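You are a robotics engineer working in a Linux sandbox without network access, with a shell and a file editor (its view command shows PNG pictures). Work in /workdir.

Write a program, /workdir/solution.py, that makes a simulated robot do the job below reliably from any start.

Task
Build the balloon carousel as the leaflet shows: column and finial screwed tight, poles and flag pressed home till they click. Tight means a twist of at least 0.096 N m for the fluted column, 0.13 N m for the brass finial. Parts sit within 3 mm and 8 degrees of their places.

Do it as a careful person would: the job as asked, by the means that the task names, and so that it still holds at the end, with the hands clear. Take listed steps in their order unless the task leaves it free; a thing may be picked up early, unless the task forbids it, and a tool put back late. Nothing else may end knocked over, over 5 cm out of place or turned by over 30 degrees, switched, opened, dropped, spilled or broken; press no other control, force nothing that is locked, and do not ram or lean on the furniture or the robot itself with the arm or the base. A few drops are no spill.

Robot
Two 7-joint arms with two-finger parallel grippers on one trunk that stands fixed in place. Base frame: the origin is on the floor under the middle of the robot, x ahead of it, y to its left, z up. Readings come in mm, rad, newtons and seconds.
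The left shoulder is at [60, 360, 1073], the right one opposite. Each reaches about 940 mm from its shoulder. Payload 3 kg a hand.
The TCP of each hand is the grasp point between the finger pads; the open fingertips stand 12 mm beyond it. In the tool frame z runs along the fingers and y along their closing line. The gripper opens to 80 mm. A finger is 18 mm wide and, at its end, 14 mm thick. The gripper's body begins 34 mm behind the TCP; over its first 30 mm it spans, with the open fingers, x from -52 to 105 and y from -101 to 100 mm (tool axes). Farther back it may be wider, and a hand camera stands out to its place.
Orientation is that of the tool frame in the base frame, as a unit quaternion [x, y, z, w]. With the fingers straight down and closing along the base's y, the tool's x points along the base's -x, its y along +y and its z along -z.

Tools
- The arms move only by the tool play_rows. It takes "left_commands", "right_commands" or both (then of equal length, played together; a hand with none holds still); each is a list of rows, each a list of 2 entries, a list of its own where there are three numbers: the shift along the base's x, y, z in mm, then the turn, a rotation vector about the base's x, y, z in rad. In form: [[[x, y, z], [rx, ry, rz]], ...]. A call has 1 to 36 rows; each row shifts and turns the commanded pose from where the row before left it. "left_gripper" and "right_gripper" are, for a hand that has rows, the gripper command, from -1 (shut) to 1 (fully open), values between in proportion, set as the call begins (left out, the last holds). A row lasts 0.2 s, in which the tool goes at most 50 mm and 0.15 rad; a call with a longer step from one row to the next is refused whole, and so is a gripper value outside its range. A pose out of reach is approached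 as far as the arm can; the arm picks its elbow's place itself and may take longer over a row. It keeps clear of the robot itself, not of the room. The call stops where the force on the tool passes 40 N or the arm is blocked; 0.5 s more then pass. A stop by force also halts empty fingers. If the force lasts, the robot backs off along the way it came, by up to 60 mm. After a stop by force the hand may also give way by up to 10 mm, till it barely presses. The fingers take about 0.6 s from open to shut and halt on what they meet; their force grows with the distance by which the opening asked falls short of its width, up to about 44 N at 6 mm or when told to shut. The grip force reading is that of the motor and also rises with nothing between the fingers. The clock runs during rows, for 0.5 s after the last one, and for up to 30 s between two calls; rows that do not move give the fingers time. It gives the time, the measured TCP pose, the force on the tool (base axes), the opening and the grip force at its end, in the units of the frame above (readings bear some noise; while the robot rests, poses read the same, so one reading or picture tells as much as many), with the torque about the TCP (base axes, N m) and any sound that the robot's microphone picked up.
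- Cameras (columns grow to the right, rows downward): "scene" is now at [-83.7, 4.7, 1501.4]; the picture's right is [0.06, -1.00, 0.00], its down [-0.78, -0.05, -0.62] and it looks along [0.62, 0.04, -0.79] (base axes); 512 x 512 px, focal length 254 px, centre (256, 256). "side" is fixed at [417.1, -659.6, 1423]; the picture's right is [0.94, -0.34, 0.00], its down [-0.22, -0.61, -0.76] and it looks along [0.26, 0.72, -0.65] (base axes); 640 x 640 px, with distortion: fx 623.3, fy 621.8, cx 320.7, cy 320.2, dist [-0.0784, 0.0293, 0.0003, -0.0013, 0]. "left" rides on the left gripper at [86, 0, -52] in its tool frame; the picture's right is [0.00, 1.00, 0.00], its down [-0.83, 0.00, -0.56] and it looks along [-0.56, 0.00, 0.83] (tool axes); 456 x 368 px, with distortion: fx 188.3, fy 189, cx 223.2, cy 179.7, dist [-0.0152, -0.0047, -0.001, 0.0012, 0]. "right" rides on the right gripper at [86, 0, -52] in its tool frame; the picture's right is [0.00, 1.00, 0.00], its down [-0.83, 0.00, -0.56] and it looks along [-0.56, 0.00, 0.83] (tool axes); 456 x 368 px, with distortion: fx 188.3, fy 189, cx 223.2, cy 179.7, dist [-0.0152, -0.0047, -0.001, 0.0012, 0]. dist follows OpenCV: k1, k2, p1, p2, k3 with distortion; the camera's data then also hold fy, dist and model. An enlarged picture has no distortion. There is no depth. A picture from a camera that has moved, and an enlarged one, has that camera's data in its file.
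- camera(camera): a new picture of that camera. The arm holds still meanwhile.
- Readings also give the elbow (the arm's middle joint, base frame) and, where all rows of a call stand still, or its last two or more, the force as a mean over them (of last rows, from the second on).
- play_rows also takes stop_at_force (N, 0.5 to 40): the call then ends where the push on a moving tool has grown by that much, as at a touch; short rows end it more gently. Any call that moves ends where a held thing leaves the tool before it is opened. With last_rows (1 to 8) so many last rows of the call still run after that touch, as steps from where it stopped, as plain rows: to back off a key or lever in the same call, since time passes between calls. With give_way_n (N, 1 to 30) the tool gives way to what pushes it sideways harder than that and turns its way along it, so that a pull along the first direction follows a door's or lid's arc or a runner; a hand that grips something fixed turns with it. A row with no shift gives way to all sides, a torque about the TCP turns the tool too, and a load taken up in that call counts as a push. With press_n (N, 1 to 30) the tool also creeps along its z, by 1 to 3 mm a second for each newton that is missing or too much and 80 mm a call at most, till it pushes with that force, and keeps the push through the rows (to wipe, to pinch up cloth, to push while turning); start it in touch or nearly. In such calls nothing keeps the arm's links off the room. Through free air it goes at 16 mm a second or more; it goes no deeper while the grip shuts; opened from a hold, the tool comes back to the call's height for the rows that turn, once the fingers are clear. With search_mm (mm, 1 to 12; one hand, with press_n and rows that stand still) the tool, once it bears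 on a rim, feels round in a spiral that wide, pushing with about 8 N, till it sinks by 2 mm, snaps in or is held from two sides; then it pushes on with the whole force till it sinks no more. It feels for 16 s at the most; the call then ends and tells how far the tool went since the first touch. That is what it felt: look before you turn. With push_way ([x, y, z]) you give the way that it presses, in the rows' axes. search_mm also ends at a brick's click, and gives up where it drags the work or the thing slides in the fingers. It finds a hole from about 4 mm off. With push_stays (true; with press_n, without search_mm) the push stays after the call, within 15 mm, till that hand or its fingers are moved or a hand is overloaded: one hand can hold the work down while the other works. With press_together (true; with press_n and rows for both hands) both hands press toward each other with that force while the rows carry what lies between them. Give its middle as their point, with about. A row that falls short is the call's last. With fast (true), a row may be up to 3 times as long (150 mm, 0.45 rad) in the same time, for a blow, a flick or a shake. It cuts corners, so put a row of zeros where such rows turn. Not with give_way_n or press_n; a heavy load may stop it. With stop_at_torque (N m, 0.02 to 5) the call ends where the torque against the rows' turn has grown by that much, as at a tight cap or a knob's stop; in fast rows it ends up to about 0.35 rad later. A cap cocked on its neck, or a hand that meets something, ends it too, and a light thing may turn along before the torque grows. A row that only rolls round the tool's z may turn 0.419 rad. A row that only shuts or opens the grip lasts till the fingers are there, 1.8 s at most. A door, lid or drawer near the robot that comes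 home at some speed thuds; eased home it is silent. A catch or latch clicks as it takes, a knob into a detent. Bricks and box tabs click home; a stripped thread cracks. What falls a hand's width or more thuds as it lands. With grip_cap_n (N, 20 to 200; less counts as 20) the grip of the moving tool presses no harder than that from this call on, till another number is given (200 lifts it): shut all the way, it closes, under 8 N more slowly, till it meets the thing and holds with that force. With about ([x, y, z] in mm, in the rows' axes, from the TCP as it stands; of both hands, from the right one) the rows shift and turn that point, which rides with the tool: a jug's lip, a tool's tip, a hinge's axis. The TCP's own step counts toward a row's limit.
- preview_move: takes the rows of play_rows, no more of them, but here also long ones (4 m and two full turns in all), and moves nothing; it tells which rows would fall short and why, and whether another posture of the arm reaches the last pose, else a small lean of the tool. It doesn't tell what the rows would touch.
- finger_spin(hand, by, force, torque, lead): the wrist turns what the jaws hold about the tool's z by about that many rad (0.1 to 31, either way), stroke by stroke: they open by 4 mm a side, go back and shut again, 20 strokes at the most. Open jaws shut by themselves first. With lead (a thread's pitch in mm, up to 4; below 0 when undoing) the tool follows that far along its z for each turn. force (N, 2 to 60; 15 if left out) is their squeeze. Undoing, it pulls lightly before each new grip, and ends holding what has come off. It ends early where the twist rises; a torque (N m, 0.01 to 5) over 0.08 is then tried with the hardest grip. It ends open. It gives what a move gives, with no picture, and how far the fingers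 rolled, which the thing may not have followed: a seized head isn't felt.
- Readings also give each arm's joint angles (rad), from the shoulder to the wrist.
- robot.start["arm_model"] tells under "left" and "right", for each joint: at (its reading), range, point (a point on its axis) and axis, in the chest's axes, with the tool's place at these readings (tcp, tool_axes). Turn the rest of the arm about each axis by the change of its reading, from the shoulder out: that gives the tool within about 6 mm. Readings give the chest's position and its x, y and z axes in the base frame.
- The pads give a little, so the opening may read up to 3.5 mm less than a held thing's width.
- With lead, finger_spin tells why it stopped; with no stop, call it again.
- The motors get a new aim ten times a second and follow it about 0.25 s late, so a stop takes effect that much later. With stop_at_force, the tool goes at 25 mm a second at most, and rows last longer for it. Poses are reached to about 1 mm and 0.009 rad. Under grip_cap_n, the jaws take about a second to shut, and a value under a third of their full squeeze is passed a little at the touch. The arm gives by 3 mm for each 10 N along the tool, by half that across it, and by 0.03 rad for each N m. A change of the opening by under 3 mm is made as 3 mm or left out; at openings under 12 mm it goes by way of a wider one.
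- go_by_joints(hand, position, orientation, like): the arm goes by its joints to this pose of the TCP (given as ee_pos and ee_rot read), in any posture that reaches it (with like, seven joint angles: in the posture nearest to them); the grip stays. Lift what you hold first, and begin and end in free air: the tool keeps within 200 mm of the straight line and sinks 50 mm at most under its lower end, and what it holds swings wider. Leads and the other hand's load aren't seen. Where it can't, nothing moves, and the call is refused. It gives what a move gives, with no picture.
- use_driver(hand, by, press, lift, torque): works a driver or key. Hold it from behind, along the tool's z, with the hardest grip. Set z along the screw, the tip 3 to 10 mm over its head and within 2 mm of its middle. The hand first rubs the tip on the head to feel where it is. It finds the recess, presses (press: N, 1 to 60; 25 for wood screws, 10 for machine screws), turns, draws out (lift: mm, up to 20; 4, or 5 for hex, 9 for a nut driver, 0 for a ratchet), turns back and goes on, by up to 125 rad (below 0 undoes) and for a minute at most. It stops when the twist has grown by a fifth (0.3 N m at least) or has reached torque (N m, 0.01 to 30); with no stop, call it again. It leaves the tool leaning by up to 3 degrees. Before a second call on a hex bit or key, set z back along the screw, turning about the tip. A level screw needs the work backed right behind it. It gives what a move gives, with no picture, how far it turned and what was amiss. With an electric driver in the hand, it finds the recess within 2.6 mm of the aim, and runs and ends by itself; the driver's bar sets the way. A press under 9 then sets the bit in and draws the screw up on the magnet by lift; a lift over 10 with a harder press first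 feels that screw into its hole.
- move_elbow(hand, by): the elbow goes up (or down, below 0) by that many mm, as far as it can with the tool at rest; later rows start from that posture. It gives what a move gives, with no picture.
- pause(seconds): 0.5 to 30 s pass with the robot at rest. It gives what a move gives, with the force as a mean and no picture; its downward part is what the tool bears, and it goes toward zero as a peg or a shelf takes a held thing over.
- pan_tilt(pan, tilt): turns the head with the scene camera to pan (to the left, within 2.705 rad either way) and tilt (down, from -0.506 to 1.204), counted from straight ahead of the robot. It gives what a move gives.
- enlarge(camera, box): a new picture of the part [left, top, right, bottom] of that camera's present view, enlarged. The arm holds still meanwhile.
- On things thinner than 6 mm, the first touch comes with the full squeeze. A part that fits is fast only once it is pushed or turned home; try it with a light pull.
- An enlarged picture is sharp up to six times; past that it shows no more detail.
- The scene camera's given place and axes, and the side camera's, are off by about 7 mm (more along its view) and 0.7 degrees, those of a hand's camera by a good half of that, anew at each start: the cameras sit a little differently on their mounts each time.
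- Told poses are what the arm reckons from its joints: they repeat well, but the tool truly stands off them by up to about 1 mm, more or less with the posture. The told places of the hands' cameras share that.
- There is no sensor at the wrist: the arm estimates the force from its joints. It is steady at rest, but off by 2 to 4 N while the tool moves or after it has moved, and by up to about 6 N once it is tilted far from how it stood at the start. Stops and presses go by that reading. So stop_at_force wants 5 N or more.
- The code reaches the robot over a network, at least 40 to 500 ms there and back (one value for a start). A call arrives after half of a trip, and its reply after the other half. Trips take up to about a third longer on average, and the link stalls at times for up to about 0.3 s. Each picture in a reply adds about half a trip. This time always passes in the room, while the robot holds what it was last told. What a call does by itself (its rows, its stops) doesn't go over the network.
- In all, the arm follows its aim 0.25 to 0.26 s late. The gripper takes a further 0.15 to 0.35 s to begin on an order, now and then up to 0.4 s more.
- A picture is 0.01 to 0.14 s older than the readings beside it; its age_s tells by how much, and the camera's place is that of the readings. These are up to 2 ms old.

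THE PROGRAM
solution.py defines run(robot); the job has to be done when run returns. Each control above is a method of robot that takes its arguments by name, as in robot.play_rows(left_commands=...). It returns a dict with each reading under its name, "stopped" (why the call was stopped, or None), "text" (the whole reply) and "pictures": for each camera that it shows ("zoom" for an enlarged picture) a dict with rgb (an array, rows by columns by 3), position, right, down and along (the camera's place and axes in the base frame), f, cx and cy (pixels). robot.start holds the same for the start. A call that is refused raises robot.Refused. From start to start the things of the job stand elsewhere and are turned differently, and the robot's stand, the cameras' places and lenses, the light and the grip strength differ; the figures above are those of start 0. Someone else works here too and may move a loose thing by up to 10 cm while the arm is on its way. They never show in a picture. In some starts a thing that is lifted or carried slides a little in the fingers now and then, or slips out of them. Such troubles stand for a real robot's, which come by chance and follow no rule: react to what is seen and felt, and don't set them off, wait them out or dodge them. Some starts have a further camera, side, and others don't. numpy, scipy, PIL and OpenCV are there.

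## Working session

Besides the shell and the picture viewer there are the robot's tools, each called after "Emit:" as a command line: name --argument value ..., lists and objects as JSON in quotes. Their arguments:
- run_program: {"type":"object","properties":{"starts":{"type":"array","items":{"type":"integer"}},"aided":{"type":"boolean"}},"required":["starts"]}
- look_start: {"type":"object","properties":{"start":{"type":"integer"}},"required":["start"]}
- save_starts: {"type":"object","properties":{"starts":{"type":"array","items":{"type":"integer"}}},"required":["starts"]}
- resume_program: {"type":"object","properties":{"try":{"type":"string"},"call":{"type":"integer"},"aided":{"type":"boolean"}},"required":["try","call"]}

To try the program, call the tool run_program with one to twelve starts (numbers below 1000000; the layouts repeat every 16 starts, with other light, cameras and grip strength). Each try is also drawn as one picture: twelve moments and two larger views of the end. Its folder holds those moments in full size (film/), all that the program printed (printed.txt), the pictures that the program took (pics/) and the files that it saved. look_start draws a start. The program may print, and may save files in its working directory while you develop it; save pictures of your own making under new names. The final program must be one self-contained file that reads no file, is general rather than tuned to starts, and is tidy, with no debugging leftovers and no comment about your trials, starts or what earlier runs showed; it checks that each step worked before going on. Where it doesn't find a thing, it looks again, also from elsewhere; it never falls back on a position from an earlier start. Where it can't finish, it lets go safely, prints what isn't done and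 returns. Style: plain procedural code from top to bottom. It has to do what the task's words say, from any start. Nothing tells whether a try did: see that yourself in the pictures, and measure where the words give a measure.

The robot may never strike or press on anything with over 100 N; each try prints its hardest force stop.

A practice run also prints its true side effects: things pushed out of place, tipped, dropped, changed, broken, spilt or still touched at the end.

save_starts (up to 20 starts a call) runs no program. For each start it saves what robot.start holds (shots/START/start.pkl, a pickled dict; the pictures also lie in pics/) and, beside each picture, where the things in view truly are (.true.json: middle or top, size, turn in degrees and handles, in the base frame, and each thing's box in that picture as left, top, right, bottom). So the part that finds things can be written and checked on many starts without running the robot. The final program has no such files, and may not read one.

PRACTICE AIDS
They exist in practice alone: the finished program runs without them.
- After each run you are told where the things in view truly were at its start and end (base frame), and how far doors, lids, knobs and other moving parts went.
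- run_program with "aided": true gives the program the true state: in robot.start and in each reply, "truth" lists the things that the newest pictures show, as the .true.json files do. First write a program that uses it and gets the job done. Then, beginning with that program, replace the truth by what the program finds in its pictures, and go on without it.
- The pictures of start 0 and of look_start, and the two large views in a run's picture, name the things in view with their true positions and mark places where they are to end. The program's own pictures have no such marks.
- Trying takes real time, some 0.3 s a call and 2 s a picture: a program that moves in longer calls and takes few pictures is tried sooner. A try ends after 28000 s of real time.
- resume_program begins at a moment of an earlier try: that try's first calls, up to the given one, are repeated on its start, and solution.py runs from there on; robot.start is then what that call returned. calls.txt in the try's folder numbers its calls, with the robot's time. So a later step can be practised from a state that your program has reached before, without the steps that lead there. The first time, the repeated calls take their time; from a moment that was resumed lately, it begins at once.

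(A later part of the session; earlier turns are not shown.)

View /tmp/m.png

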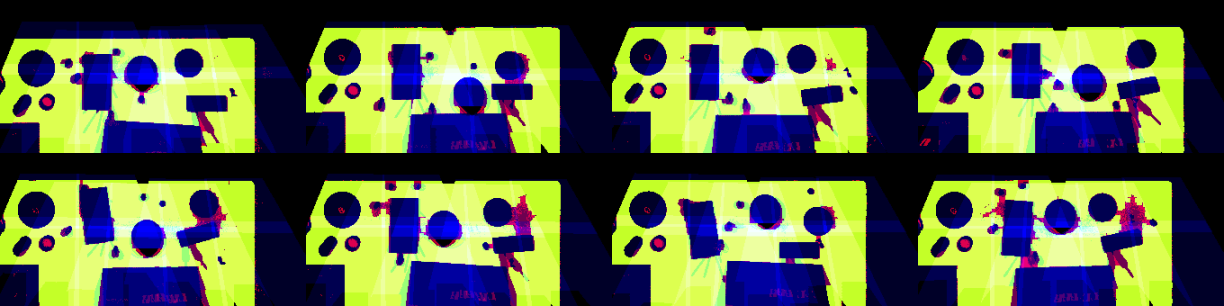

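View /tmp/m2.png

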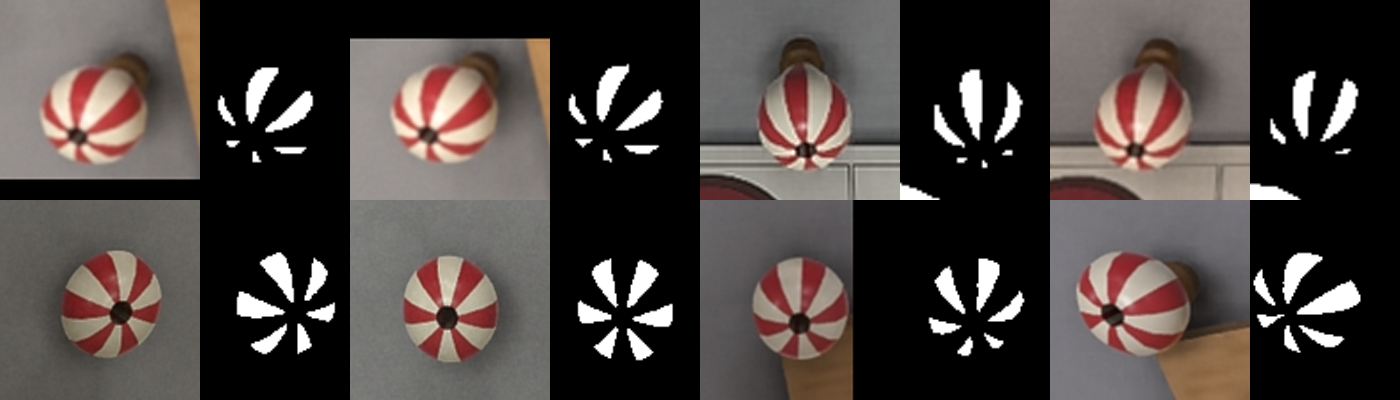

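```bash
cd /workdir && wc -l src/*.py dev/*.py && cat src/a_head.py src/b_parts.py
```

```text
   101 src/a_head.py
   128 src/b_parts.py
   290 src/c_vision.py
   268 src/d_find.py
   291 src/e_arms.py
   163 src/f_look.py
   241 src/g_take.py
   211 src/h_build.py
   174 src/i_finish.py
     5 dev/build.py
    51 dev/cal1.py
    24 dev/data.py
    11 dev/ed.py
    28 dev/fake.py
    35 dev/kin0.py
    91 dev/lib0.py
    14 dev/mont.py
     5 dev/shape_init.py
    46 dev/t_bundle.py
    18 dev/t_cal.py
    10 dev/t_close.py
    12 dev/t_crop.py
    18 dev/t_find.py
    11 dev/t_map.py
    28 dev/t_over.py
    20 dev/t_plan.py
    13 dev/t_shape.py
    66 dev/t_shapefit.py
    32 dev/t_survey.py
    26 dev/vt.py
    18 dev/x_cal.py
    33 dev/x_close.py
    56 dev/x_trace.py
  2538 total
"""Build the balloon carousel with two arms.

Lengths are in mm and angles in rad. A pose is a pair (place, axes), the axes
being the columns of a rotation matrix. A part's own frame has its origin at
its foot and its z along its axis.
"""
import re

import cv2
import numpy as np
from scipy import ndimage
from scipy.optimize import least_squares
from scipy.spatial import cKDTree
from scipy.spatial.distance import cdist
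from scipy.spatial.transform import Rotation
from scipy.stats import siegelslopes

HANDS = ("left", "right")
UP = np.array([0.0, 0.0, 1.0])
LEVEL = np.eye(3)
FINGERS_DOWN = np.diag([-1.0, 1.0, -1.0])
CAMERA_AT = np.array([86.3, 0.0, -52.0])
CAMERA_AXES = np.array([[0.0, -0.8269, -0.5623], [1.0, 0.0, 0.0], [0.0, -0.5623, 0.8269]])

state = {}  # the latest readings, and all that is known about the cameras and the room
arms = {}  # the joints of each arm
things = {}  # the poses of the parts by name, but for one that is in a hand
seats = {}  # the poses of the parts that are on the carousel, in the base's frame
load = {}  # the part that is in a hand: its name, the hand, its pose in the tool frame and how it was taken


class Setback(Exception):
    """A step did not go as it should have."""


# ---------------------------------------------------------------- geometry

def turn(vector):
    """Rotation matrices of rotation vectors."""
    vector = np.asarray(vector, float)
    return Rotation.from_rotvec(vector.reshape(-1, 3)).as_matrix().reshape(vector.shape[:-1] + (3, 3))


def turn_vector(axes):
    """Rotation vectors of rotation matrices."""
    return Rotation.from_matrix(axes.reshape(-1, 3, 3)).as_rotvec().reshape(axes.shape[:-2] + (3,))


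def about(axis, angle):
    """Rotation matrices about x, y or z (0, 1, 2)."""
    return turn(np.multiply.outer(angle, LEVEL[axis]))


def unit(vector):
    return vector / np.maximum(np.linalg.norm(vector, axis=-1, keepdims=True), 1e-9)


def place_points(pose, points):
    """Points given in a pose's frame, in the outer frame; the pose may be many poses."""
    return points @ np.swapaxes(pose[1], -1, -2) + pose[0][..., None, :]


def compose(outer, inner):
    return outer[0] + (outer[1] @ inner[0][..., None])[..., 0], outer[1] @ inner[1]


def invert(pose):
    back = np.swapaxes(pose[1], -1, -2)
    return -(back @ pose[0][..., None])[..., 0], back


def raised(pose, height):
    return pose[0] + height * UP, pose[1]


def heading(axes):
    """The direction of a frame's x, seen from above."""
    return np.arctan2(axes[..., 1, 0], axes[..., 0, 0])


def tilt(axes):
    """The angle between a frame's z and the vertical."""
    return np.arccos(np.clip(axes[..., 2, 2], -1, 1))


def wrap(angle, period=2 * np.pi):
    return (angle + period / 2) % period - period / 2


def ring(radius, height, count, centre=(0, 0)):
    angle = (np.arange(count) + 0.5) * 2 * np.pi / count
    return np.stack([centre[0] + radius * np.cos(angle), centre[1] + radius * np.sin(angle),
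                     np.full(count, float(height))], 1)


def on_axis(low, high, count):
    return np.outer(np.linspace(low, high, count), UP)


def grid(*ranges):
    return np.stack(np.meshgrid(*ranges, indexing="ij"), -1).reshape(-1, len(ranges)).astype(float)


# ---------------------------------------------------------------- the parts

BASE_TOP = 42.0
SOCKETS = np.array([[46.0, 0, 0], [0, 46.0, 0], [-46.0, 0, 0], [0, -46.0, 0]])
PENNANT = np.array([[1.2, 0, 23.0], [20.0, 0, 29.0], [1.2, 0, 35.0]])
BULB = np.concatenate([ring(9, 27, 6), ring(11, 35, 8), ring(7, 42, 6), ring(5, 34, 5)])

# profile: the outline as (radius, height, whether that corner shows as a line)
# circles: lines on flat faces as (x, y, height, radius, the way the face looks)
# marks:   (colour, points that show it, the share of them that should)
# key:     the middle and the radius of the patch that shows the first mark's colour
SHAPES = {
    "base": dict(
        profile=[(0, 0, 0), (55, 0, 0), (55, 3.5, 0), (67.8, 3.5, 0), (67.8, 8, 0), (62, 8, 0), (62, 30, 0),
                 (66.4, 30, 0), (66.5, 42, 1), (4, 42, 0), (4, 52.8, 0), (2.8, 54, 0), (0, 54, 0)],
        circles=[(x, y, 42.4, r, 1) for x, y, _ in SOCKETS for r in (7.5, 3.2)],
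        marks=[("mahogany", np.concatenate([ring(26, 42, 12), ring(59, 42, 16)]), 0.6),
               ("brass", np.concatenate([ring(5.4, 42.4, 4, at) for at in SOCKETS]), 0.5)],
        key=((0, 0, 42), 55)),
    "column": dict(
        profile=[(0, 0, 0), (11.7, 0, 0), (11.8, 3.3, 0), (12.3, 3.3, 1), (12.3, 5.6, 1), (11.8, 5.6, 0),
                 (11.8, 96.4, 0), (12.3, 96.4, 1), (12.3, 98.6, 1), (11.8, 98.6, 0), (11.7, 101.2, 0), (2.7, 101.2, 1),
                 (2.7, 138, 0), (2, 139, 0), (0, 139, 0)],
        circles=[],
        marks=[("brass", on_axis(108, 136, 8), 0.7), ("cream", on_axis(12, 75, 10), 0.7)],
        key=((0, 0, 120), 4)),
    "pole": dict(
        profile=[(0, 0, 0), (1.8, 0, 0), (2.9, 1.7, 0), (2.9, 11, 0), (6.1, 11, 0), (6.3, 28, 0), (5.3, 29.3, 0),
                 (2.9, 29.3, 0), (2.9, 119, 0), (1.3, 122, 0), (0, 122, 0)],
        circles=[],
        marks=[("brass", np.concatenate([ring(4, 16, 4), ring(4, 26, 4)]), 0.7), ("brass", on_axis(36, 75, 8), 0.7),
               ("brass", on_axis(80, 119, 8), 0.7)],
        key=((0, 0, 21), 6)),
    "balloon": dict(
        profile=[(0, 0, 0), (6.1, 0, 0), (7.7, 8, 1), (5.5, 8, 0), (5.6, 12.9, 1), (13.5, 26.8, 0), (15.2, 33.5, 0),
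                 (14.6, 40.6, 0), (11.4, 46.5, 0), (3.4, 50, 0), (0, 50, 0)],
        circles=[(0, 0, 50, 3.4, 1), (0, 0, 0, 4.2, -1)],
        marks=[("own", BULB, 0.25), ("cream", BULB, 0.25), ("tinted", ring(4, 4, 6), 0.5)],
        key=((0, 0, 35), 12)),
    "canopy": dict(
        profile=[(0, 0, 0), (59.8, 0, 0), (59.7, 11.8, 1), (38, 12, 1), (11.7, 25, 1), (11.9, 37, 1), (11, 38, 0),
                 (0, 38, 0)],
        circles=[(x, y, 12.1, r, 1) for x, y, _ in SOCKETS for r in (7, 3.75)] + [(0, 0, 38, 3.55, 1)],
        marks=[("red", ring(56, 12, 24), 0.7), ("cream", ring(30, 16, 23), 0.25),
               ("brass", np.concatenate([ring(5.5, 12, 4, at) for at in SOCKETS]), 0.4)],
        key=((0, 0, 12), 55)),
    "finial": dict(
        profile=[(0, 0, 0), (9.2, 0, 0), (12.1, 3, 0), (12.4, 12.5, 0), (11.4, 15.5, 0), (8.8, 19, 0), (6.2, 21, 0),
                 (2, 21, 0), (2, 27.7, 0), (1.4, 29, 0), (0, 29, 0)],
        circles=[(0, 0, 0, 3.6, -1)],
        marks=[("brass", np.concatenate([ring(9, 5, 6), ring(9, 13, 6), on_axis(8, 26, 4)]), 0.75)],
        key=((0, 0, 10), 10)),
    "flag": dict(
        profile=[(0, 0, 0), (6.4, 0, 1), (6.95, 10, 1), (2.8, 14.4, 0), (1.2, 14.6, 0), (1.1, 36, 0), (0, 36, 0)],
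        circles=[(0, 0, 0, 3.3, -1)],
        marks=[("teal", np.array([[3, 0, 25], [3, 0, 33], [6, 0, 29], [10, 0, 29], [15, 0, 29.0]]), 0.4),
               ("cream", np.concatenate([ring(5, 2, 5), ring(5, 9, 5)]), 0.5), ("tinted", on_axis(17, 33, 6), 0.3)],
        key=((7.5, 0, 29), 4)),
}
LYING = dict(column=1.57, pole=1.6, balloon=1.35, finial=1.57, flag=1.68)  # a part's tilt when it has fallen over
COLOURS = ("red", "blue", "yellow", "green")
POLES = tuple(f"pole {number}" for number in (1, 2, 3, 4))
BALLOONS = tuple(f"balloon {colour}" for colour in COLOURS)
SEARCH_ORDER = ("canopy", *BALLOONS, "column", *POLES, "finial", "flag")


def kind_of(name):
    return name.split()[0]


def length_of(kind):
    return SHAPES[kind]["profile"][-1][1]


def radius_of(kind):
    return max(corner[0] for corner in SHAPES[kind]["profile"])


def key_of(kind):
    return np.array(SHAPES[kind]["key"][0], float)


def marks_of(name):
    return [(colour.replace("own", name.split()[-1]), *rest) for colour, *rest in SHAPES[kind_of(name)]["marks"]]


def radius_at(kind, level):
    """A part's radius at levels along its axis; below zero beyond its ends."""
    radius, height, _ = np.array(SHAPES[kind]["profile"][1:-1], float).T
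    return np.interp(level, height + 1e-6 * np.arange(len(height)), radius, left=-9, right=-9)


def lowest(kind, pose):
    """The height of a part's lowest point."""
    radius, height, _ = np.array(SHAPES[kind]["profile"], float).T
    lean = tilt(pose[1])[..., None]
    return pose[0][..., 2] + (height * np.cos(lean) - radius * np.sin(lean)).min(-1)


def make_balls(kind):
    """A part as balls (x, y, z, radius) in its own frame."""
    if kind in ("base", "canopy"):
        levels = {"base": [(64, 4), (61, 20), (61, 38), (52, 38), (42, 38), (30, 38), (16, 38), (0.1, 50)],
                  "canopy": [(56, 4), (56, 8), (47, 8), (37, 9), (27, 13), (17, 18), (8, 27), (8, 34)]}[kind]
        centres = np.concatenate([ring(r, z, max(1, int(2 * np.pi * r / 7))) for r, z in levels])
        return np.column_stack([centres, np.full(len(centres), 4.0)])
    chain = {"column": [(z, 12) for z in range(12, 91, 6)] + [(z, 3) for z in range(103, 137, 3)],
             "pole": [(z, 3) for z in range(3, 120, 4)] + [(z, 6.5) for z in (17, 21, 25)],
             "balloon": [(7, 7), (15, 7), (24, 10.5), (34.5, 15.5)],
             "finial": [(10, 11), (27, 2)],
             "flag": [(7, 7)] + [(z, 1.5) for z in range(16, 36, 3)]}[kind]
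    balls = [(0, 0, z, r) for z, r in chain]
    if kind in ("column", "finial"):
        for height in {"column": (3, 99), "finial": (5, 11)}[kind]:
            balls += [(*centre, 3) for centre in ring(9.2, height, 10)]
    if kind == "flag":
        balls += [(x, 0, z, 1.5) for x, z in ((5, 26), (5, 32), (9, 27), (9, 31), (13, 29), (18, 29))]
    return np.array(balls, float)


BALLS = {kind: make_balls(kind) for kind in SHAPES}


def balls_at(kind, pose):
    centres = place_points(pose, BALLS[kind][:, :3])
    return np.concatenate([centres, np.broadcast_to(BALLS[kind][:, 3:], centres.shape[:-1] + (1,))], -1)
```

```bash
cd /workdir && cat src/c_vision.py
```

```text
# ---------------------------------------------------------------- pictures

def make_view(hand, picture, opening):
    """A picture with its camera's pose and the pose of the tool that carries the camera."""
    axes = turn(turn_vector(np.stack([picture["right"], picture["down"], picture["along"]], 1)))
    told = (np.array(picture["position"], float), axes)
    return dict(hand=hand, rgb=picture["rgb"], f=picture["f"], told=told, opening=opening,
                centre=np.array([picture["cx"], picture["cy"]]) - 0.5,
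                tool=compose(told, invert((CAMERA_AT, CAMERA_AXES))))


def camera_pose(view, offset=None):
    """Where the camera truly is: its told pose, corrected by how it sits on its mount."""
    offset = state["offset"][view["hand"]] if offset is None else offset
    return compose(view["told"], (offset[:3], turn(offset[3:])))


def project(view, points, offset=None):
    """Pixels and depths of points."""
    eye, axes = camera_pose(view, offset)
    seen = (points - eye) @ axes
    depth = np.maximum(seen[..., 2], 1.0)
    return seen[..., :2] / depth[..., None] * view["f"] + view["centre"], depth


def in_frame(view, pixels, border=3):
    height, width = view["rgb"].shape[:2]
    return ((pixels > border) & (pixels < [width - 1 - border, height - 1 - border])).all(-1)


def lookup(image, pixels):
    """Values at the nearest pixels."""
    column = np.clip(np.rint(pixels[..., 0]), 0, image.shape[1] - 1).astype(int)
    row = np.clip(np.rint(pixels[..., 1]), 0, image.shape[0] - 1).astype(int)
    return image[row, column]


def balance_white(views):
    """The table is grey and fills most of these pictures: its colour gives the camera's cast."""
    pixels = np.concatenate([view["rgb"][::4, ::4].reshape(-1, 3) for view in views]) + 1.0
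    chroma = np.log(pixels[:, [0, 2]] / pixels[:, [1]])
    counts, reds, blues = np.histogram2d(*chroma.T, bins=100, range=[(-0.5, 0.5)] * 2)
    counts = ndimage.gaussian_filter(counts, 1.2)
    peaks = np.argwhere((counts == ndimage.maximum_filter(counts, 5)) & (counts > 0.35 * counts.max()))
    red, blue = peaks[np.argmax(peaks[:, 1] - peaks[:, 0])]  # walls and paper are warmer than the table
    grey = np.linalg.norm(chroma - [reds[red] + 0.005, blues[blue] + 0.005], axis=1) < 0.04
    return np.median(pixels[grey], 0)


def balanced(view, blur):
    return cv2.GaussianBlur((view["rgb"] / state["white"][view["hand"]]).astype(np.float32), (0, 0), blur)


def colour_mask(view, colour):
    """The pixels of a view that have a named colour."""
    if "colours" not in view:
        hue, strength, light = cv2.split(cv2.cvtColor(balanced(view, 0.7), cv2.COLOR_RGB2HSV))
        hue = (hue + 60) % 360 - 60

        def having(low, high, least, most=1.1):
            return (hue > low) & (hue < high) & (strength > least) & (strength < most)

        view["colours"] = dict(
            table=(strength < 0.05) & (light > 0.3), cream=having(15, 75, 0.055, 0.3) & (light > 0.35),
            red=having(-16, 5, 0.3), mahogany=having(5, 18, 0.2), wood=having(27, 36, 0.4, 0.68),
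            brass=having(24, 52, 0.58) | having(37, 52, 0.48), yellow=having(38, 52, 0.47),
            green=having(108, 150, 0.22), teal=having(160, 198, 0.2), blue=having(207, 236, 0.25),
            tinted=strength > 0.3)
    return view["colours"][colour]


def gradients(view):
    """Slopes of the picture's three colours along its rows and columns, in units of its grain."""
    if "slopes" not in view:
        image = np.log(balanced(view, 1.0) + 0.2)
        slopes = [cv2.Sobel(image, cv2.CV_32F, *order, ksize=3) / 8 for order in ((1, 0), (0, 1))]
        grain = np.percentile(np.sqrt((slopes[0] ** 2 + slopes[1] ** 2).sum(2)), 30)
        view["slopes"] = [slope / (0.012 + 2 * grain) for slope in slopes]
    return view["slopes"]


def edge_strength(right, down, normal):
    """How much of an edge with this normal the slopes show."""
    across = right * normal[..., :1] + down * normal[..., 1:]
    along = right * normal[..., 1:] - down * normal[..., :1]
    return np.maximum(np.sqrt((across ** 2).sum(-1)) - 1.2 * np.sqrt((along ** 2).sum(-1)), 0)


def edge_maps(view):
    """For each pixel and twelve directions, how surely an edge runs there."""
    if "edges" not in view:
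        right, down = gradients(view)
        xx, xy, yy = (right * right).sum(2), (right * down).sum(2), (down * down).sum(2)
        maps = []
        for angle in np.arange(12) * np.pi / 12:
            c, s = float(np.cos(angle)), float(np.sin(angle))
            across = np.abs(c * c * xx + 2 * c * s * xy + s * s * yy)
            strength = np.maximum(np.sqrt(across) - 1.5 * np.sqrt(np.abs(xx + yy - across)), 0)
            maps.append((255 * strength / (strength + 1)).astype(np.uint8))
        view["edges"] = np.stack(maps, 2)
    return view["edges"]


# ---------------------------------------------------------------- what a part looks like

def outline(kind, eye, spacing):
    """Points and directions of the lines that a part shows to an eye, all in the part's frame."""
    shape = SHAPES[kind]
    radius, height, drawn = np.array(shape["profile"], float).T
    step_r, step_z = np.diff(radius), np.diff(height)
    distance, bearing = np.hypot(eye[0], eye[1]), np.arctan2(eye[1], eye[0])
    points, ways = [], []

    def add_line(start, end):
        count = int(round(np.linalg.norm(end - start) / spacing))
        share = (np.arange(count)[:, None] + 0.5) / max(count, 1)
        points.append(start + share * (end - start))
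        ways.append(np.tile(unit(end - start), (count, 1)))

    def add_circle(x, y, z, r, keep):
        rim = ring(r, z, max(12, int(2 * np.pi * r / min(spacing, 0.6 * r))))
        rim = rim[keep(rim[:, :2] @ eye[:2] / r)]
        points.append(rim + [x, y, 0])
        ways.append(np.cross(UP, rim) / r)

    def faces_eye(i, toward):
        return step_z[i] * (toward - radius[i]) - step_r[i] * (eye[2] - height[i]) > 0

    for i in range(1, len(radius) - 1):
        convex = step_r[i - 1] * step_z[i] - step_z[i - 1] * step_r[i] > 0

        def shows(toward):
            lower, upper = faces_eye(i - 1, toward), faces_eye(i, toward)
            return ((lower != upper) & convex) | (lower & upper & bool(drawn[i]))

        add_circle(0, 0, height[i], radius[i], shows)
        if step_z[i] > 0:
            cosine = (radius[i] + step_r[i] / step_z[i] * (eye[2] - height[i])) / max(distance, 1e-6)
            for side in (-1, 1) if abs(cosine) < 1 else ():
                angle = bearing + side * np.arccos(cosine)
                out = np.array([np.cos(angle), np.sin(angle), 0])
                add_line(radius[i] * out + height[i] * UP, radius[i + 1] * out + height[i + 1] * UP)
    for x, y, z, r, way in shape["circles"]:
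        if way * (eye[2] - z) > 0.25 * np.linalg.norm(eye):
            add_circle(x, y, z, r, lambda toward: np.ones(len(toward), bool))
    if kind == "flag":
        add_line(PENNANT[0], PENNANT[1])
        add_line(PENNANT[1], PENNANT[2])
    points, ways = np.concatenate(points), np.concatenate(ways)
    free = ~behind_solid(kind, eye, points, -0.3)
    return points[free], ways[free]


def behind_solid(kind, eye, points, margin):
    """Which points a part hides from an eye, all in the part's frame."""
    rays = eye - points
    flat = np.maximum((rays[:, :2] ** 2).sum(1), 1e-6)
    nearest = -(points[:, :2] * rays[:, :2]).sum(1) / flat
    half = (radius_of(kind) + 1) / np.sqrt(flat)
    ends = np.sort((np.array([0, length_of(kind)]) - points[:, 2:]) / (rays[:, 2:] + 1e-9), 1)
    first = np.clip(np.maximum(nearest - half, ends[:, 0]), 0.6 / np.linalg.norm(rays, axis=1), 1)
    last = np.clip(np.minimum(nearest + half, ends[:, 1]), first, 1)
    shares = np.concatenate([np.linspace(first, last, 20, axis=1), np.clip(nearest, first, last)[:, None]], 1)
    path = points[:, None] + shares[..., None] * rays[:, None]
    return (np.hypot(path[..., 0], path[..., 1]) < radius_at(kind, path[..., 2]) + margin).any(1)


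def hand_boxes(opening):
    """The hand as boxes in the tool frame, each as its lowest and its highest corner."""
    gap = opening / 2
    boxes = [((-9, gap, -10), (9, gap + 14, 12)), ((-10.5, gap + 3, -34), (10.5, gap + 27, -10))]
    boxes += [((a[0], -b[1], a[2]), (b[0], -a[1], b[2])) for a, b in boxes]
    boxes += [((-20, -102, -60), (20, 102, -34)), ((-31, -102, -100), (31, 102, -52)),
              ((-53, -30, -84), (-20, 30, -45)), ((20, -9, -92), (90, 9, -58)), ((76, -14, -82), (114, 14, -44))]
    return np.array(boxes, float)


def behind_fingers(tool, opening, eye, points):
    """Which points the hand hides from its own camera."""
    start, rays = (eye - tool[0]) @ tool[1], (points - eye) @ tool[1]
    boxes = hand_boxes(opening)[:5] + [[-1, -0.8, -1], [1, 0.8, 1]]
    shares = (boxes - start) / (rays[..., None, None, :] + 1e-9)
    enter, leave = shares.min(-2).max(-1), shares.max(-2).min(-1)
    return ((enter < leave) & (enter < 1) & (leave > 0)).any(-1)


def visible(view, points, skip=()):
    """Which points neither the hand, a board nor another known part hides."""
    eye = camera_pose(view)[0]
    free = ~behind_fingers(view["tool"], view["opening"], eye, points) & (points[:, 2] > ground(points) - 2)
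    rays = unit(points - eye)
    for name, (place, axes) in things.items():
        kind = kind_of(name)
        middle = place + axes[:, 2] * length_of(kind) / 2 - eye
        bound = np.hypot(length_of(kind) / 2, radius_of(kind))
        near = free & (middle @ middle - (rays @ middle) ** 2 < bound ** 2)
        if name not in skip and near.any():
            margin = -0.3 if kind in ("base", "canopy") else 0.5
            free[near] = ~behind_solid(kind, (eye - place) @ axes, (points[near] - place) @ axes, margin)
    return free


def seen_edges(view, kind, pose, skip):
    """The edges that a part at a pose would show in a view: points, pixels, normals and pixels per mm."""
    eye = (camera_pose(view)[0] - pose[0]) @ pose[1]
    spacing = {"base": 2.5, "canopy": 2.5, "column": 1.6, "pole": 1.5, "balloon": 1.1}.get(kind, 0.7)
    points, ways = outline(kind, eye, min(spacing, 4 * np.linalg.norm(eye - key_of(kind)) / view["f"]))
    points, ways = place_points(pose, points), ways @ pose[1].T
    pixels, depth = project(view, points)
    along = unit(project(view, points + 0.1 * ways)[0] - pixels)
    keep = in_frame(view, pixels)
    keep[keep] = visible(view, points[keep], skip)
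    return points[keep], pixels[keep], along[keep][:, ::-1] * [1, -1], view["f"] / depth[keep]


def match_edges(view, kind, pose, skip, reach):
    """Each expected edge point with the nearest edge in the picture, looked for within a reach."""
    points, pixels, normals, scale = seen_edges(view, kind, pose, skip)
    if len(points) < 8:
        return None
    span = max(2.0, reach * float(scale.mean()))
    steps = np.arange(-int(span) - 2, int(span) + 3)
    spots = (pixels[:, None] + steps[:, None] * normals[:, None]).astype(np.float32)
    right, down = [cv2.remap(slope, spots, None, cv2.INTER_LINEAR) for slope in gradients(view)]
    strength = edge_strength(right, down, normals[:, None])
    before, at, after = strength[:, :-2], strength[:, 1:-1], strength[:, 2:]
    sure = at ** 2 / (at ** 2 + 1) * ((at >= before) & (at > after))
    best = (np.arange(len(points)), (sure * np.sqrt(at) ** 0.5 * np.exp(-(steps[1:-1] / span) ** 2)).argmax(1))
    bend = np.minimum(before[best] - 2 * at[best] + after[best], -1e-6)
    miss = steps[1:-1][best[1]] + np.clip((before[best] - after[best]) / (2 * bend), -0.5, 0.5)
    return dict(view=view, points=points, normals=normals, scale=scale, sure=sure[best], miss=miss / scale,
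                aim=(pixels * normals).sum(1) + miss, grain=np.hypot(0.5 / scale, 0.15))


def slide(views, kind, pose, skip, ways, reach):
    """Shift a pose along two directions to where its edges best meet the pictures'; also tell how well they do."""
    step = reach / 14
    shifts = grid(*[np.arange(-14, 15) * step] * 2) @ ways
    total, count = np.zeros(len(shifts)), 20
    for view in views:
        points, _, normals, scale = seen_edges(view, kind, pose, skip)
        if len(points) >= 8:
            size = 2 * int(0.5 * step * scale.mean()) + 1
            layer = np.rint(np.arctan2(normals[:, 1], normals[:, 0]) * 12 / np.pi).astype(int) % 12
            pixels = np.rint(project(view, points + shifts[:, None])[0]).astype(int)
            pixels = np.clip(pixels, 0, np.array(view["rgb"].shape[1::-1]) - 1)
            low, high = pixels.min((0, 1)), pixels.max((0, 1)) + 1
            maps = cv2.dilate(edge_maps(view)[low[1]:high[1], low[0]:high[0]], np.ones((size, size), np.uint8))
            total += maps[pixels[..., 1] - low[1], pixels[..., 0] - low[0], layer].sum(1) / 255
            count += len(points)
    total = total / count - 0.02 * np.linalg.norm(shifts, axis=1) / reach
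    return (pose[0] + shifts[total.argmax()], pose[1]), total.max()


def fit(views, kind, pose, skip, spread, frame=LEVEL, pivot=None, reaches=(2.5, 1.5, 1.0, 0.6, 0.4)):
    """Fit a part's edges to the pictures' edges.

    The spread tells how far the part may shift along and turn about the axes of a frame, at a pivot on its own axis.
    Returns the pose and the share of its edges that the pictures bear out.
    """
    middle = UP * (key_of(kind) if pivot is None else pivot)
    place, axes = pose[0] + pose[1] @ middle, pose[1]
    stiffness = np.diag(1 / np.asarray(spread, float) ** 2)
    moved, support = np.zeros(6), 0.0
    for reach in reaches:
        found = [match_edges(view, kind, (place - axes @ middle, axes), skip, reach) for view in views]
        found = [match for match in found if match]
        if not found:
            return pose, 0.0
        slopes = []
        for match in found:
            eye, camera = camera_pose(match["view"])
            seen = (match["points"] - eye) @ camera
            normal = match["normals"]
            pull = np.column_stack([normal, -(normal * seen[:, :2]).sum(1) / seen[:, 2]]) @ camera.T
            slopes.append(np.concatenate([pull @ frame, np.cross(match["points"] - place, pull) @ frame], 1))
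        slopes = np.concatenate(slopes)
        miss, sure, grain = [np.concatenate([match[key] for match in found]) for key in ("miss", "sure", "grain")]
        change = np.zeros(6)
        for width in (0.8 * reach, 0.5 * reach, 0.3 * reach, 0.3 * reach):
            left = miss - slopes @ change
            weight = sure / (1 + left ** 2 / (width ** 2 + grain ** 2)) ** 2 / grain ** 2 * 25 * len(found) / len(miss)
            change = np.linalg.solve((slopes.T * weight) @ slopes + stiffness,
                                     (slopes.T * weight) @ miss - stiffness @ moved)
        support = float(np.mean(sure * np.exp(-((miss - slopes @ change) / (2.5 * grain)) ** 2)))
        moved += change
        place, axes = place + frame @ change[:3], turn(frame @ change[3:]) @ axes
    return (place - axes @ middle, axes), support
```

```bash
cd /workdir && cat src/d_find.py
```

```text
# ---------------------------------------------------------------- the room

BOARD = 14.0
CELL = 4.0
MAP_X, MAP_Y = np.arange(400, 1080, CELL), np.arange(-640, 720, CELL)


def on_map(layer, points):
    return lookup(layer, (points[..., 1::-1] - [MAP_Y[0], MAP_X[0]]) / CELL)


def ground(points):
    """The height of the table, or of a board on it, under points."""
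    return state["table"] + on_map(state["boards"], points)


def share_seen(views, colour, points, blur=0.0):
    """Of the views that show each point, the share in which it has a colour; and how many do show it."""
    hits, seen = np.zeros(points.shape[:-1]), np.zeros(points.shape[:-1])
    for view in views:
        pixels, depth = project(view, points)
        inside = in_frame(view, pixels)
        inside[inside] = depth[inside] < lookup(view["sight"], pixels[inside])
        if inside.any():
            size = max(0.3, blur * view["f"] / float(np.median(depth[inside])))
            mask = cv2.GaussianBlur(colour_mask(view, colour).astype(np.float32), (0, 0), size)
            hits += lookup(mask, pixels) * inside
            seen += inside
    return hits / (seen + 0.3), seen


def mark_sight(views, sought=None):
    """Note how far each pixel sees before the fingers or a known part cut it off; one of the sought colour blinds it."""
    for view in views:
        bodies = [(place_points(view["tool"], grid(*zip(low, high))), False)
                  for low, high in hand_boxes(view["opening"])[:4] + [[-2], [2]]]
        for name in sorted(things.keys() - {sought}):
            rims = [ring(radius, height, 10) for radius, height, _ in SHAPES[kind_of(name)]["profile"]]
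            bodies.append((place_points(things[name], np.concatenate(rims)),
                           sought and marks_of(name)[0][0] == marks_of(sought)[0][0]))
        shadows = [(*project(view, points), alike) for points, alike in bodies]
        shadows = [(0 if alike else int(depth.max()), pixels) for pixels, depth, alike in shadows if depth.min() > 20]
        view["sight"] = np.full(view["rgb"].shape[:2], 9999, np.int16)
        for depth, pixels in sorted(shadows, key=lambda shadow: -shadow[0]):
            cv2.fillConvexPoly(view["sight"], cv2.convexHull(np.rint(pixels).astype(np.int32)), depth)


def table_cells(views):
    """The cells of the map, how bare the table is at each and how many views show it."""
    mark_sight(views)
    cells = grid(MAP_X, MAP_Y, [state["table"]]).reshape(len(MAP_X), len(MAP_Y), 3)
    return cells, *share_seen(views, "table", cells)


def map_room(views):
    """Find the table's front edge, the wall at its left end and the leaflets that stand at its back."""
    cells, bare, _ = table_cells(views)
    labels = ndimage.label(ndimage.binary_opening(bare > 0.55, np.ones((5, 5))))[0]
    top = labels == 1 + np.bincount(labels.ravel())[1:].argmax()
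    front = MAP_X[int(np.median(top.argmax(0)[top.any(0)]))]
    end = MAP_Y[-1 - int(np.median(top[:, ::-1].argmax(1)[top.any(1)]))]
    back, sheet = np.full(len(MAP_Y), MAP_X[-1]), [np.zeros((0, 3))]
    covered = (bare < 0.2) & (cells[..., 0] > front + 320) & (cells[..., 1] < end)
    labels, count = ndimage.label(ndimage.binary_opening(covered, np.ones((8, 8))))
    for label in range(1, count + 1):
        blob = labels == label
        deep = blob.sum(0) > 15
        if deep.sum() > 25:
            slope, level = siegelslopes(MAP_X[blob.argmax(0)[deep]], MAP_Y[deep])
            line = level + slope * MAP_Y - CELL
            under = ndimage.binary_dilation(deep & (MAP_X[blob.argmax(0)] < line + 40), iterations=2)
            back[under] = line[under]
            feet = np.column_stack([line + 9, MAP_Y, np.full(len(line), state["table"])])[under][::3]
            sheet.append((feet[:, None] + np.outer(np.arange(0, 320, 13), [0.5, 0, 0.87])).reshape(-1, 3))
    sheet = np.concatenate(sheet)
    state.update(front=front, wall=end + 15, back=back, sheet=np.column_stack([sheet, np.full(len(sheet), 9.0)]))


def map_table(views):
    """Find the boards, and what else lies on the table besides the known parts."""
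    cells, bare, seen = table_cells(views)
    within = (cells[..., 0] > state["front"]) & (cells[..., 0] < state["back"]) & (cells[..., 1] < state["wall"] - 15)
    wood = share_seen(views, "wood", cells + BOARD * UP)[0]
    boards = ndimage.binary_closing((wood > 0.35) & within, np.ones((5, 5)))
    boards = ndimage.binary_fill_holes(ndimage.binary_opening(boards, np.ones((5, 5))))
    low = within & (bare < 0.1) & (seen > 0) & ~ndimage.binary_dilation(boards, iterations=6)
    for name, pose in things.items():
        low &= cKDTree(balls_at(kind_of(name), pose)[:, :2]).query(cells[..., :2])[0] > 35
    low = ndimage.binary_dilation(ndimage.binary_opening(low, np.ones((3, 3))), iterations=2)
    state.update(boards=BOARD * boards, around_boards=BOARD * ndimage.binary_dilation(boards, iterations=3),
                 heights=np.maximum(BOARD * boards, 55.0 * low))


# ---------------------------------------------------------------- finding parts

def colour_score(views, name, pose, blur=1.0):
    """How well the pictures show a part's colours at a pose, or at many; 1 is enough."""
    marks = marks_of(name)
    score = 1.0
    for colour, points, enough in marks:
        share = share_seen(views, colour, place_points(pose, points), blur)[0]
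        score = score * (share.mean(-1) / enough) ** (1 / len(marks))
    return score


def inside_others(points, skip):
    """Which points lie within a known part or behind a leaflet."""
    inside = points[..., 0] > np.interp(points[..., 1], MAP_Y, state["back"]) + 0.4 * (points[..., 2] - state["table"] - 20)
    for name, (place, axes) in things.items():
        if name not in skip:
            local = (points - place) @ axes
            margin = 0 if kind_of(name) in ("base", "canopy") else 3
            inside |= np.hypot(local[..., 0], local[..., 1]) < margin + radius_at(kind_of(name), local[..., 2])
    return inside


def drop_of(name, pose):
    """How far a part at a pose, or at many, is above the nearest thing that it could rest on."""
    kind = kind_of(name)
    above = lowest(kind, pose) - state["table"]
    middle = pose[0] + pose[1][..., 2] * length_of(kind) / 2
    board = np.maximum(*[on_map(state["around_boards"], at) for at in (pose[0], middle)])
    levels = [0 * board, board]
    if kind == "pole":
        levels = [np.where(tilt(pose[1]) < 0.3, BOARD / 2, level) for level in levels]
    for other in things.keys() & {"base", "canopy"} - {name}:
        over = np.linalg.norm((middle - things[other][0])[..., :2], axis=-1) < radius_of(other)
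        levels.append(np.where(over, things[other][0][2] + key_of(other)[2] - state["table"], levels[0]))
    drops = above[..., None] - np.stack(levels, -1)
    return np.take_along_axis(drops, np.abs(drops).argmin(-1)[..., None], -1)[..., 0] * (state["table"] > 0)


def attitudes(kind, count, dice):
    """Ways in which a part may stand, lie or lean, drawn at random."""
    if kind == "base":
        lean = np.zeros(count)
    elif kind == "canopy":
        lean = dice.uniform(0, 0.6, count) * (dice.random(count) < 0.3)
    else:
        way = dice.random(count)
        lying = dice.normal(LYING[kind], 0.08, count)
        lean = np.where(way < 0.15, 0, np.where(way < 0.75, lying, dice.uniform(0, 2, count)))
    spin = dice.uniform(0, 2 * np.pi, count)
    if kind == "flag":
        spin = np.where(lean > 1.3, dice.choice([-1.57, 1.57], count) + dice.normal(0, 0.35, count), spin)
    return about(2, dice.uniform(0, 2 * np.pi, count)) @ about(1, lean) @ about(2, spin)


def guesses(views, name, spots):
    """Likely poses of a part by its colours, the best first; its key patch is sought among the given spots."""
    kind = kind_of(name)
    key, size = key_of(kind), SHAPES[kind]["key"][1]
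    colour, _, enough = marks_of(name)[0]
    spots = spots[share_seen(views, colour, spots, 0.5 * size)[0] > 0.5 * enough]
    spots = spots[~inside_others(spots, [name])]
    if not len(spots):
        return []
    dice = np.random.default_rng(len(spots))
    count = 40000 if kind in ("pole", "column", "flag") else 8000
    keys, axes = spots[dice.integers(len(spots), size=count)], attitudes(kind, count, dice)
    long = length_of(kind) > 100
    for jitter in (4, 3, 2, 1.5, 1, 0):
        pose = (keys - axes @ key, axes)
        core = place_points(pose, on_axis(0.1 * length_of(kind), 0.9 * length_of(kind), 5))
        score = (1 - inside_others(core, [name]).mean(-1)) / (1 + (drop_of(name, pose) / (7 + 2 * jitter)) ** 4)
        score *= np.where(tilt(axes) < 0.15, 1, 0.9)
        score[score > 0.3] *= colour_score(views, name, (pose[0][score > 0.3], axes[score > 0.3]), 0.8 + 0.4 * jitter)
        best = []
        while len(best) < 12 and score.max() > 0.3:
            best.append(score.argmax())
            same = np.linalg.norm(keys - keys[best[-1]], axis=1) < max(14, size)
            if long or kind == "flag":
                same = np.linalg.norm(np.cross(keys - keys[best[-1]], axes[best[-1], :, 2]), axis=1) < 14
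                same &= axes[:, :, 2] @ axes[best[-1], :, 2] > 0.9
            score[same] = -np.abs(score[same])
        if not jitter or not best:
            return [(pose[0][i], axes[i]) for i in best if -score[i] > 0.5]
        best = np.repeat(best, 250)
        shake = dice.normal(size=(len(best), 7)) * dice.random((len(best), 1)) * jitter
        shake[::250] = 0
        keys = keys[best] + shake[:, :3] + axes[best, :, 2] * shake[:, 6:] * (3 if long else 0)
        swing = {"base": [0, 0, 0.08], "canopy": [0.015, 0.015, 0.08], "flag": [0.08] * 3}.get(kind, [0.015] * 3)
        axes = turn(shake[:, 3:6] * swing) @ axes[best]


def views_of(views, place):
    return [view for view in views if in_frame(view, project(view, place)[0], 12)]


def settle_pose(views, name, guess):
    """The best fitting pose near a guess, with the share of its edges that the pictures bear out."""
    kind, skip = kind_of(name), [name]
    middle = guess[0] + guess[1] @ key_of(kind)
    views = views_of(views, middle)

    def slid(axes):
        pose = (middle - axes @ key_of(kind), axes)
        return slide(views, kind, raised(pose, -drop_of(name, pose)), skip, LEVEL[:2], 8)

    found = []
    if tilt(guess[1]) < 0.25 or kind in ("balloon", "finial"):
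        pose, depth = slid(about(2, heading(guess[1])))[0], 1.0
        if not state["table"]:
            pose, depth = slide(views, kind, pose, skip, LEVEL[::2], 10)[0], 4.0
        found.append(fit(views, kind, pose, skip, [4, 4, depth, 0.003, 0.003, 0.15]))
        if found[0][1] > 0.55 or kind == "base":
            return found[0]
    tries = about(2, np.array([0, -0.12, 0.12, -0.25, 0.25] if kind == "flag" else [0])) @ guess[1]
    if kind in ("balloon", "finial"):
        tries = [*about(2, np.arange(12) * np.pi / 6) @ about(1, LYING[kind]),
                 *about(2, np.arange(8) * np.pi / 4) @ about(1, 0.75)]
    for pose, _ in sorted(map(slid, tries), key=lambda option: -option[1])[:3]:
        pose, support = fit(views, kind, pose, skip, [4, 4, 2, 0.2, 0.2, 0.2], reaches=(3, 2.5, 2, 1.5, 1, 0.6, 0.4))
        found.append((pose, support * 0.9))
    return max(found, key=lambda option: option[1])


def search(views, name, spots):
    """The pose at which the pictures best show a part, and how sure that is."""
    mark_sight(views, name)
    best = (None, 0.0)
    for guess in guesses(views, name, spots)[:8]:
        pose, support = settle_pose(views, name, guess)
        sure = support * min(1.0, float(colour_score(views, name, pose)))
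        best = (pose, sure) if sure > best[1] else best
        if sure > 0.5:
            break
    return best


def spots_for(name):
    """Places where a part's key patch may be: over the table, and over the carousel."""
    spots = grid(np.arange(state["front"], 1000, 4), np.arange(-600, state["wall"], 4),
                 state["table"] + np.arange(4, 150 if name == "column" else 64, 6))
    return np.concatenate([spots, things["base"][0] + grid(*[np.arange(-68, 69, 4)] * 2, np.arange(64, 200, 6))])


def calibrate(views, hand):
    """Find how a hand's camera sits on its mount from its views of the base; returns the base as that arm has it."""
    views = views_of([view for view in views if view["hand"] == hand], things["base"][0] + BASE_TOP * UP)
    base = things["base"]
    for reach in (14, 4):
        matches = []
        for view in views:
            pose = slide([view], "base", base, ["base"], LEVEL[:2], reach)[0]
            pose, support = fit([view], "base", pose, ["base"], [5, 5, 5, 0.02, 0.02, 0.05], reaches=(3, 2, 1, 0.6))
            if support > 0.3:
                match = match_edges(view, "base", pose, ["base"], 0.6)
                weight = match["sure"] * np.exp(-(match["miss"] / (2.5 * match["grain"])) ** 2) / match["grain"]
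                matches.append(dict(match, points=(match["points"] - pose[0]) @ pose[1],
                                    weight=weight * np.sqrt(8 / max(len(weight), 200)) / match["scale"]))

        def misses(values):
            parts = [values[4:] / [2.5, 2.5, 6, 0.007, 0.007, 0.007], (values[:4] - start[:4]) / [20, 20, 20, 0.2]]
            for match in matches:
                points = place_points((values[:3], about(2, values[3])), match["points"])
                pixels = project(match["view"], points, values[4:])[0]
                parts.append(((pixels * match["normals"]).sum(1) - match["aim"]) * match["weight"])
            return np.concatenate(parts)

        start = np.r_[base[0], heading(base[1]), state["offset"][hand]]
        best = least_squares(misses, start, x_scale=[1, 1, 1, 0.01, 1, 1, 1, 0.004, 0.004, 0.004]).x
        base, state["offset"][hand] = (best[:3], about(2, best[3])), best[4:]
    if len(matches) < len(views) - 1:
        raise Setback("the base did not stay where it was")
    return base
```

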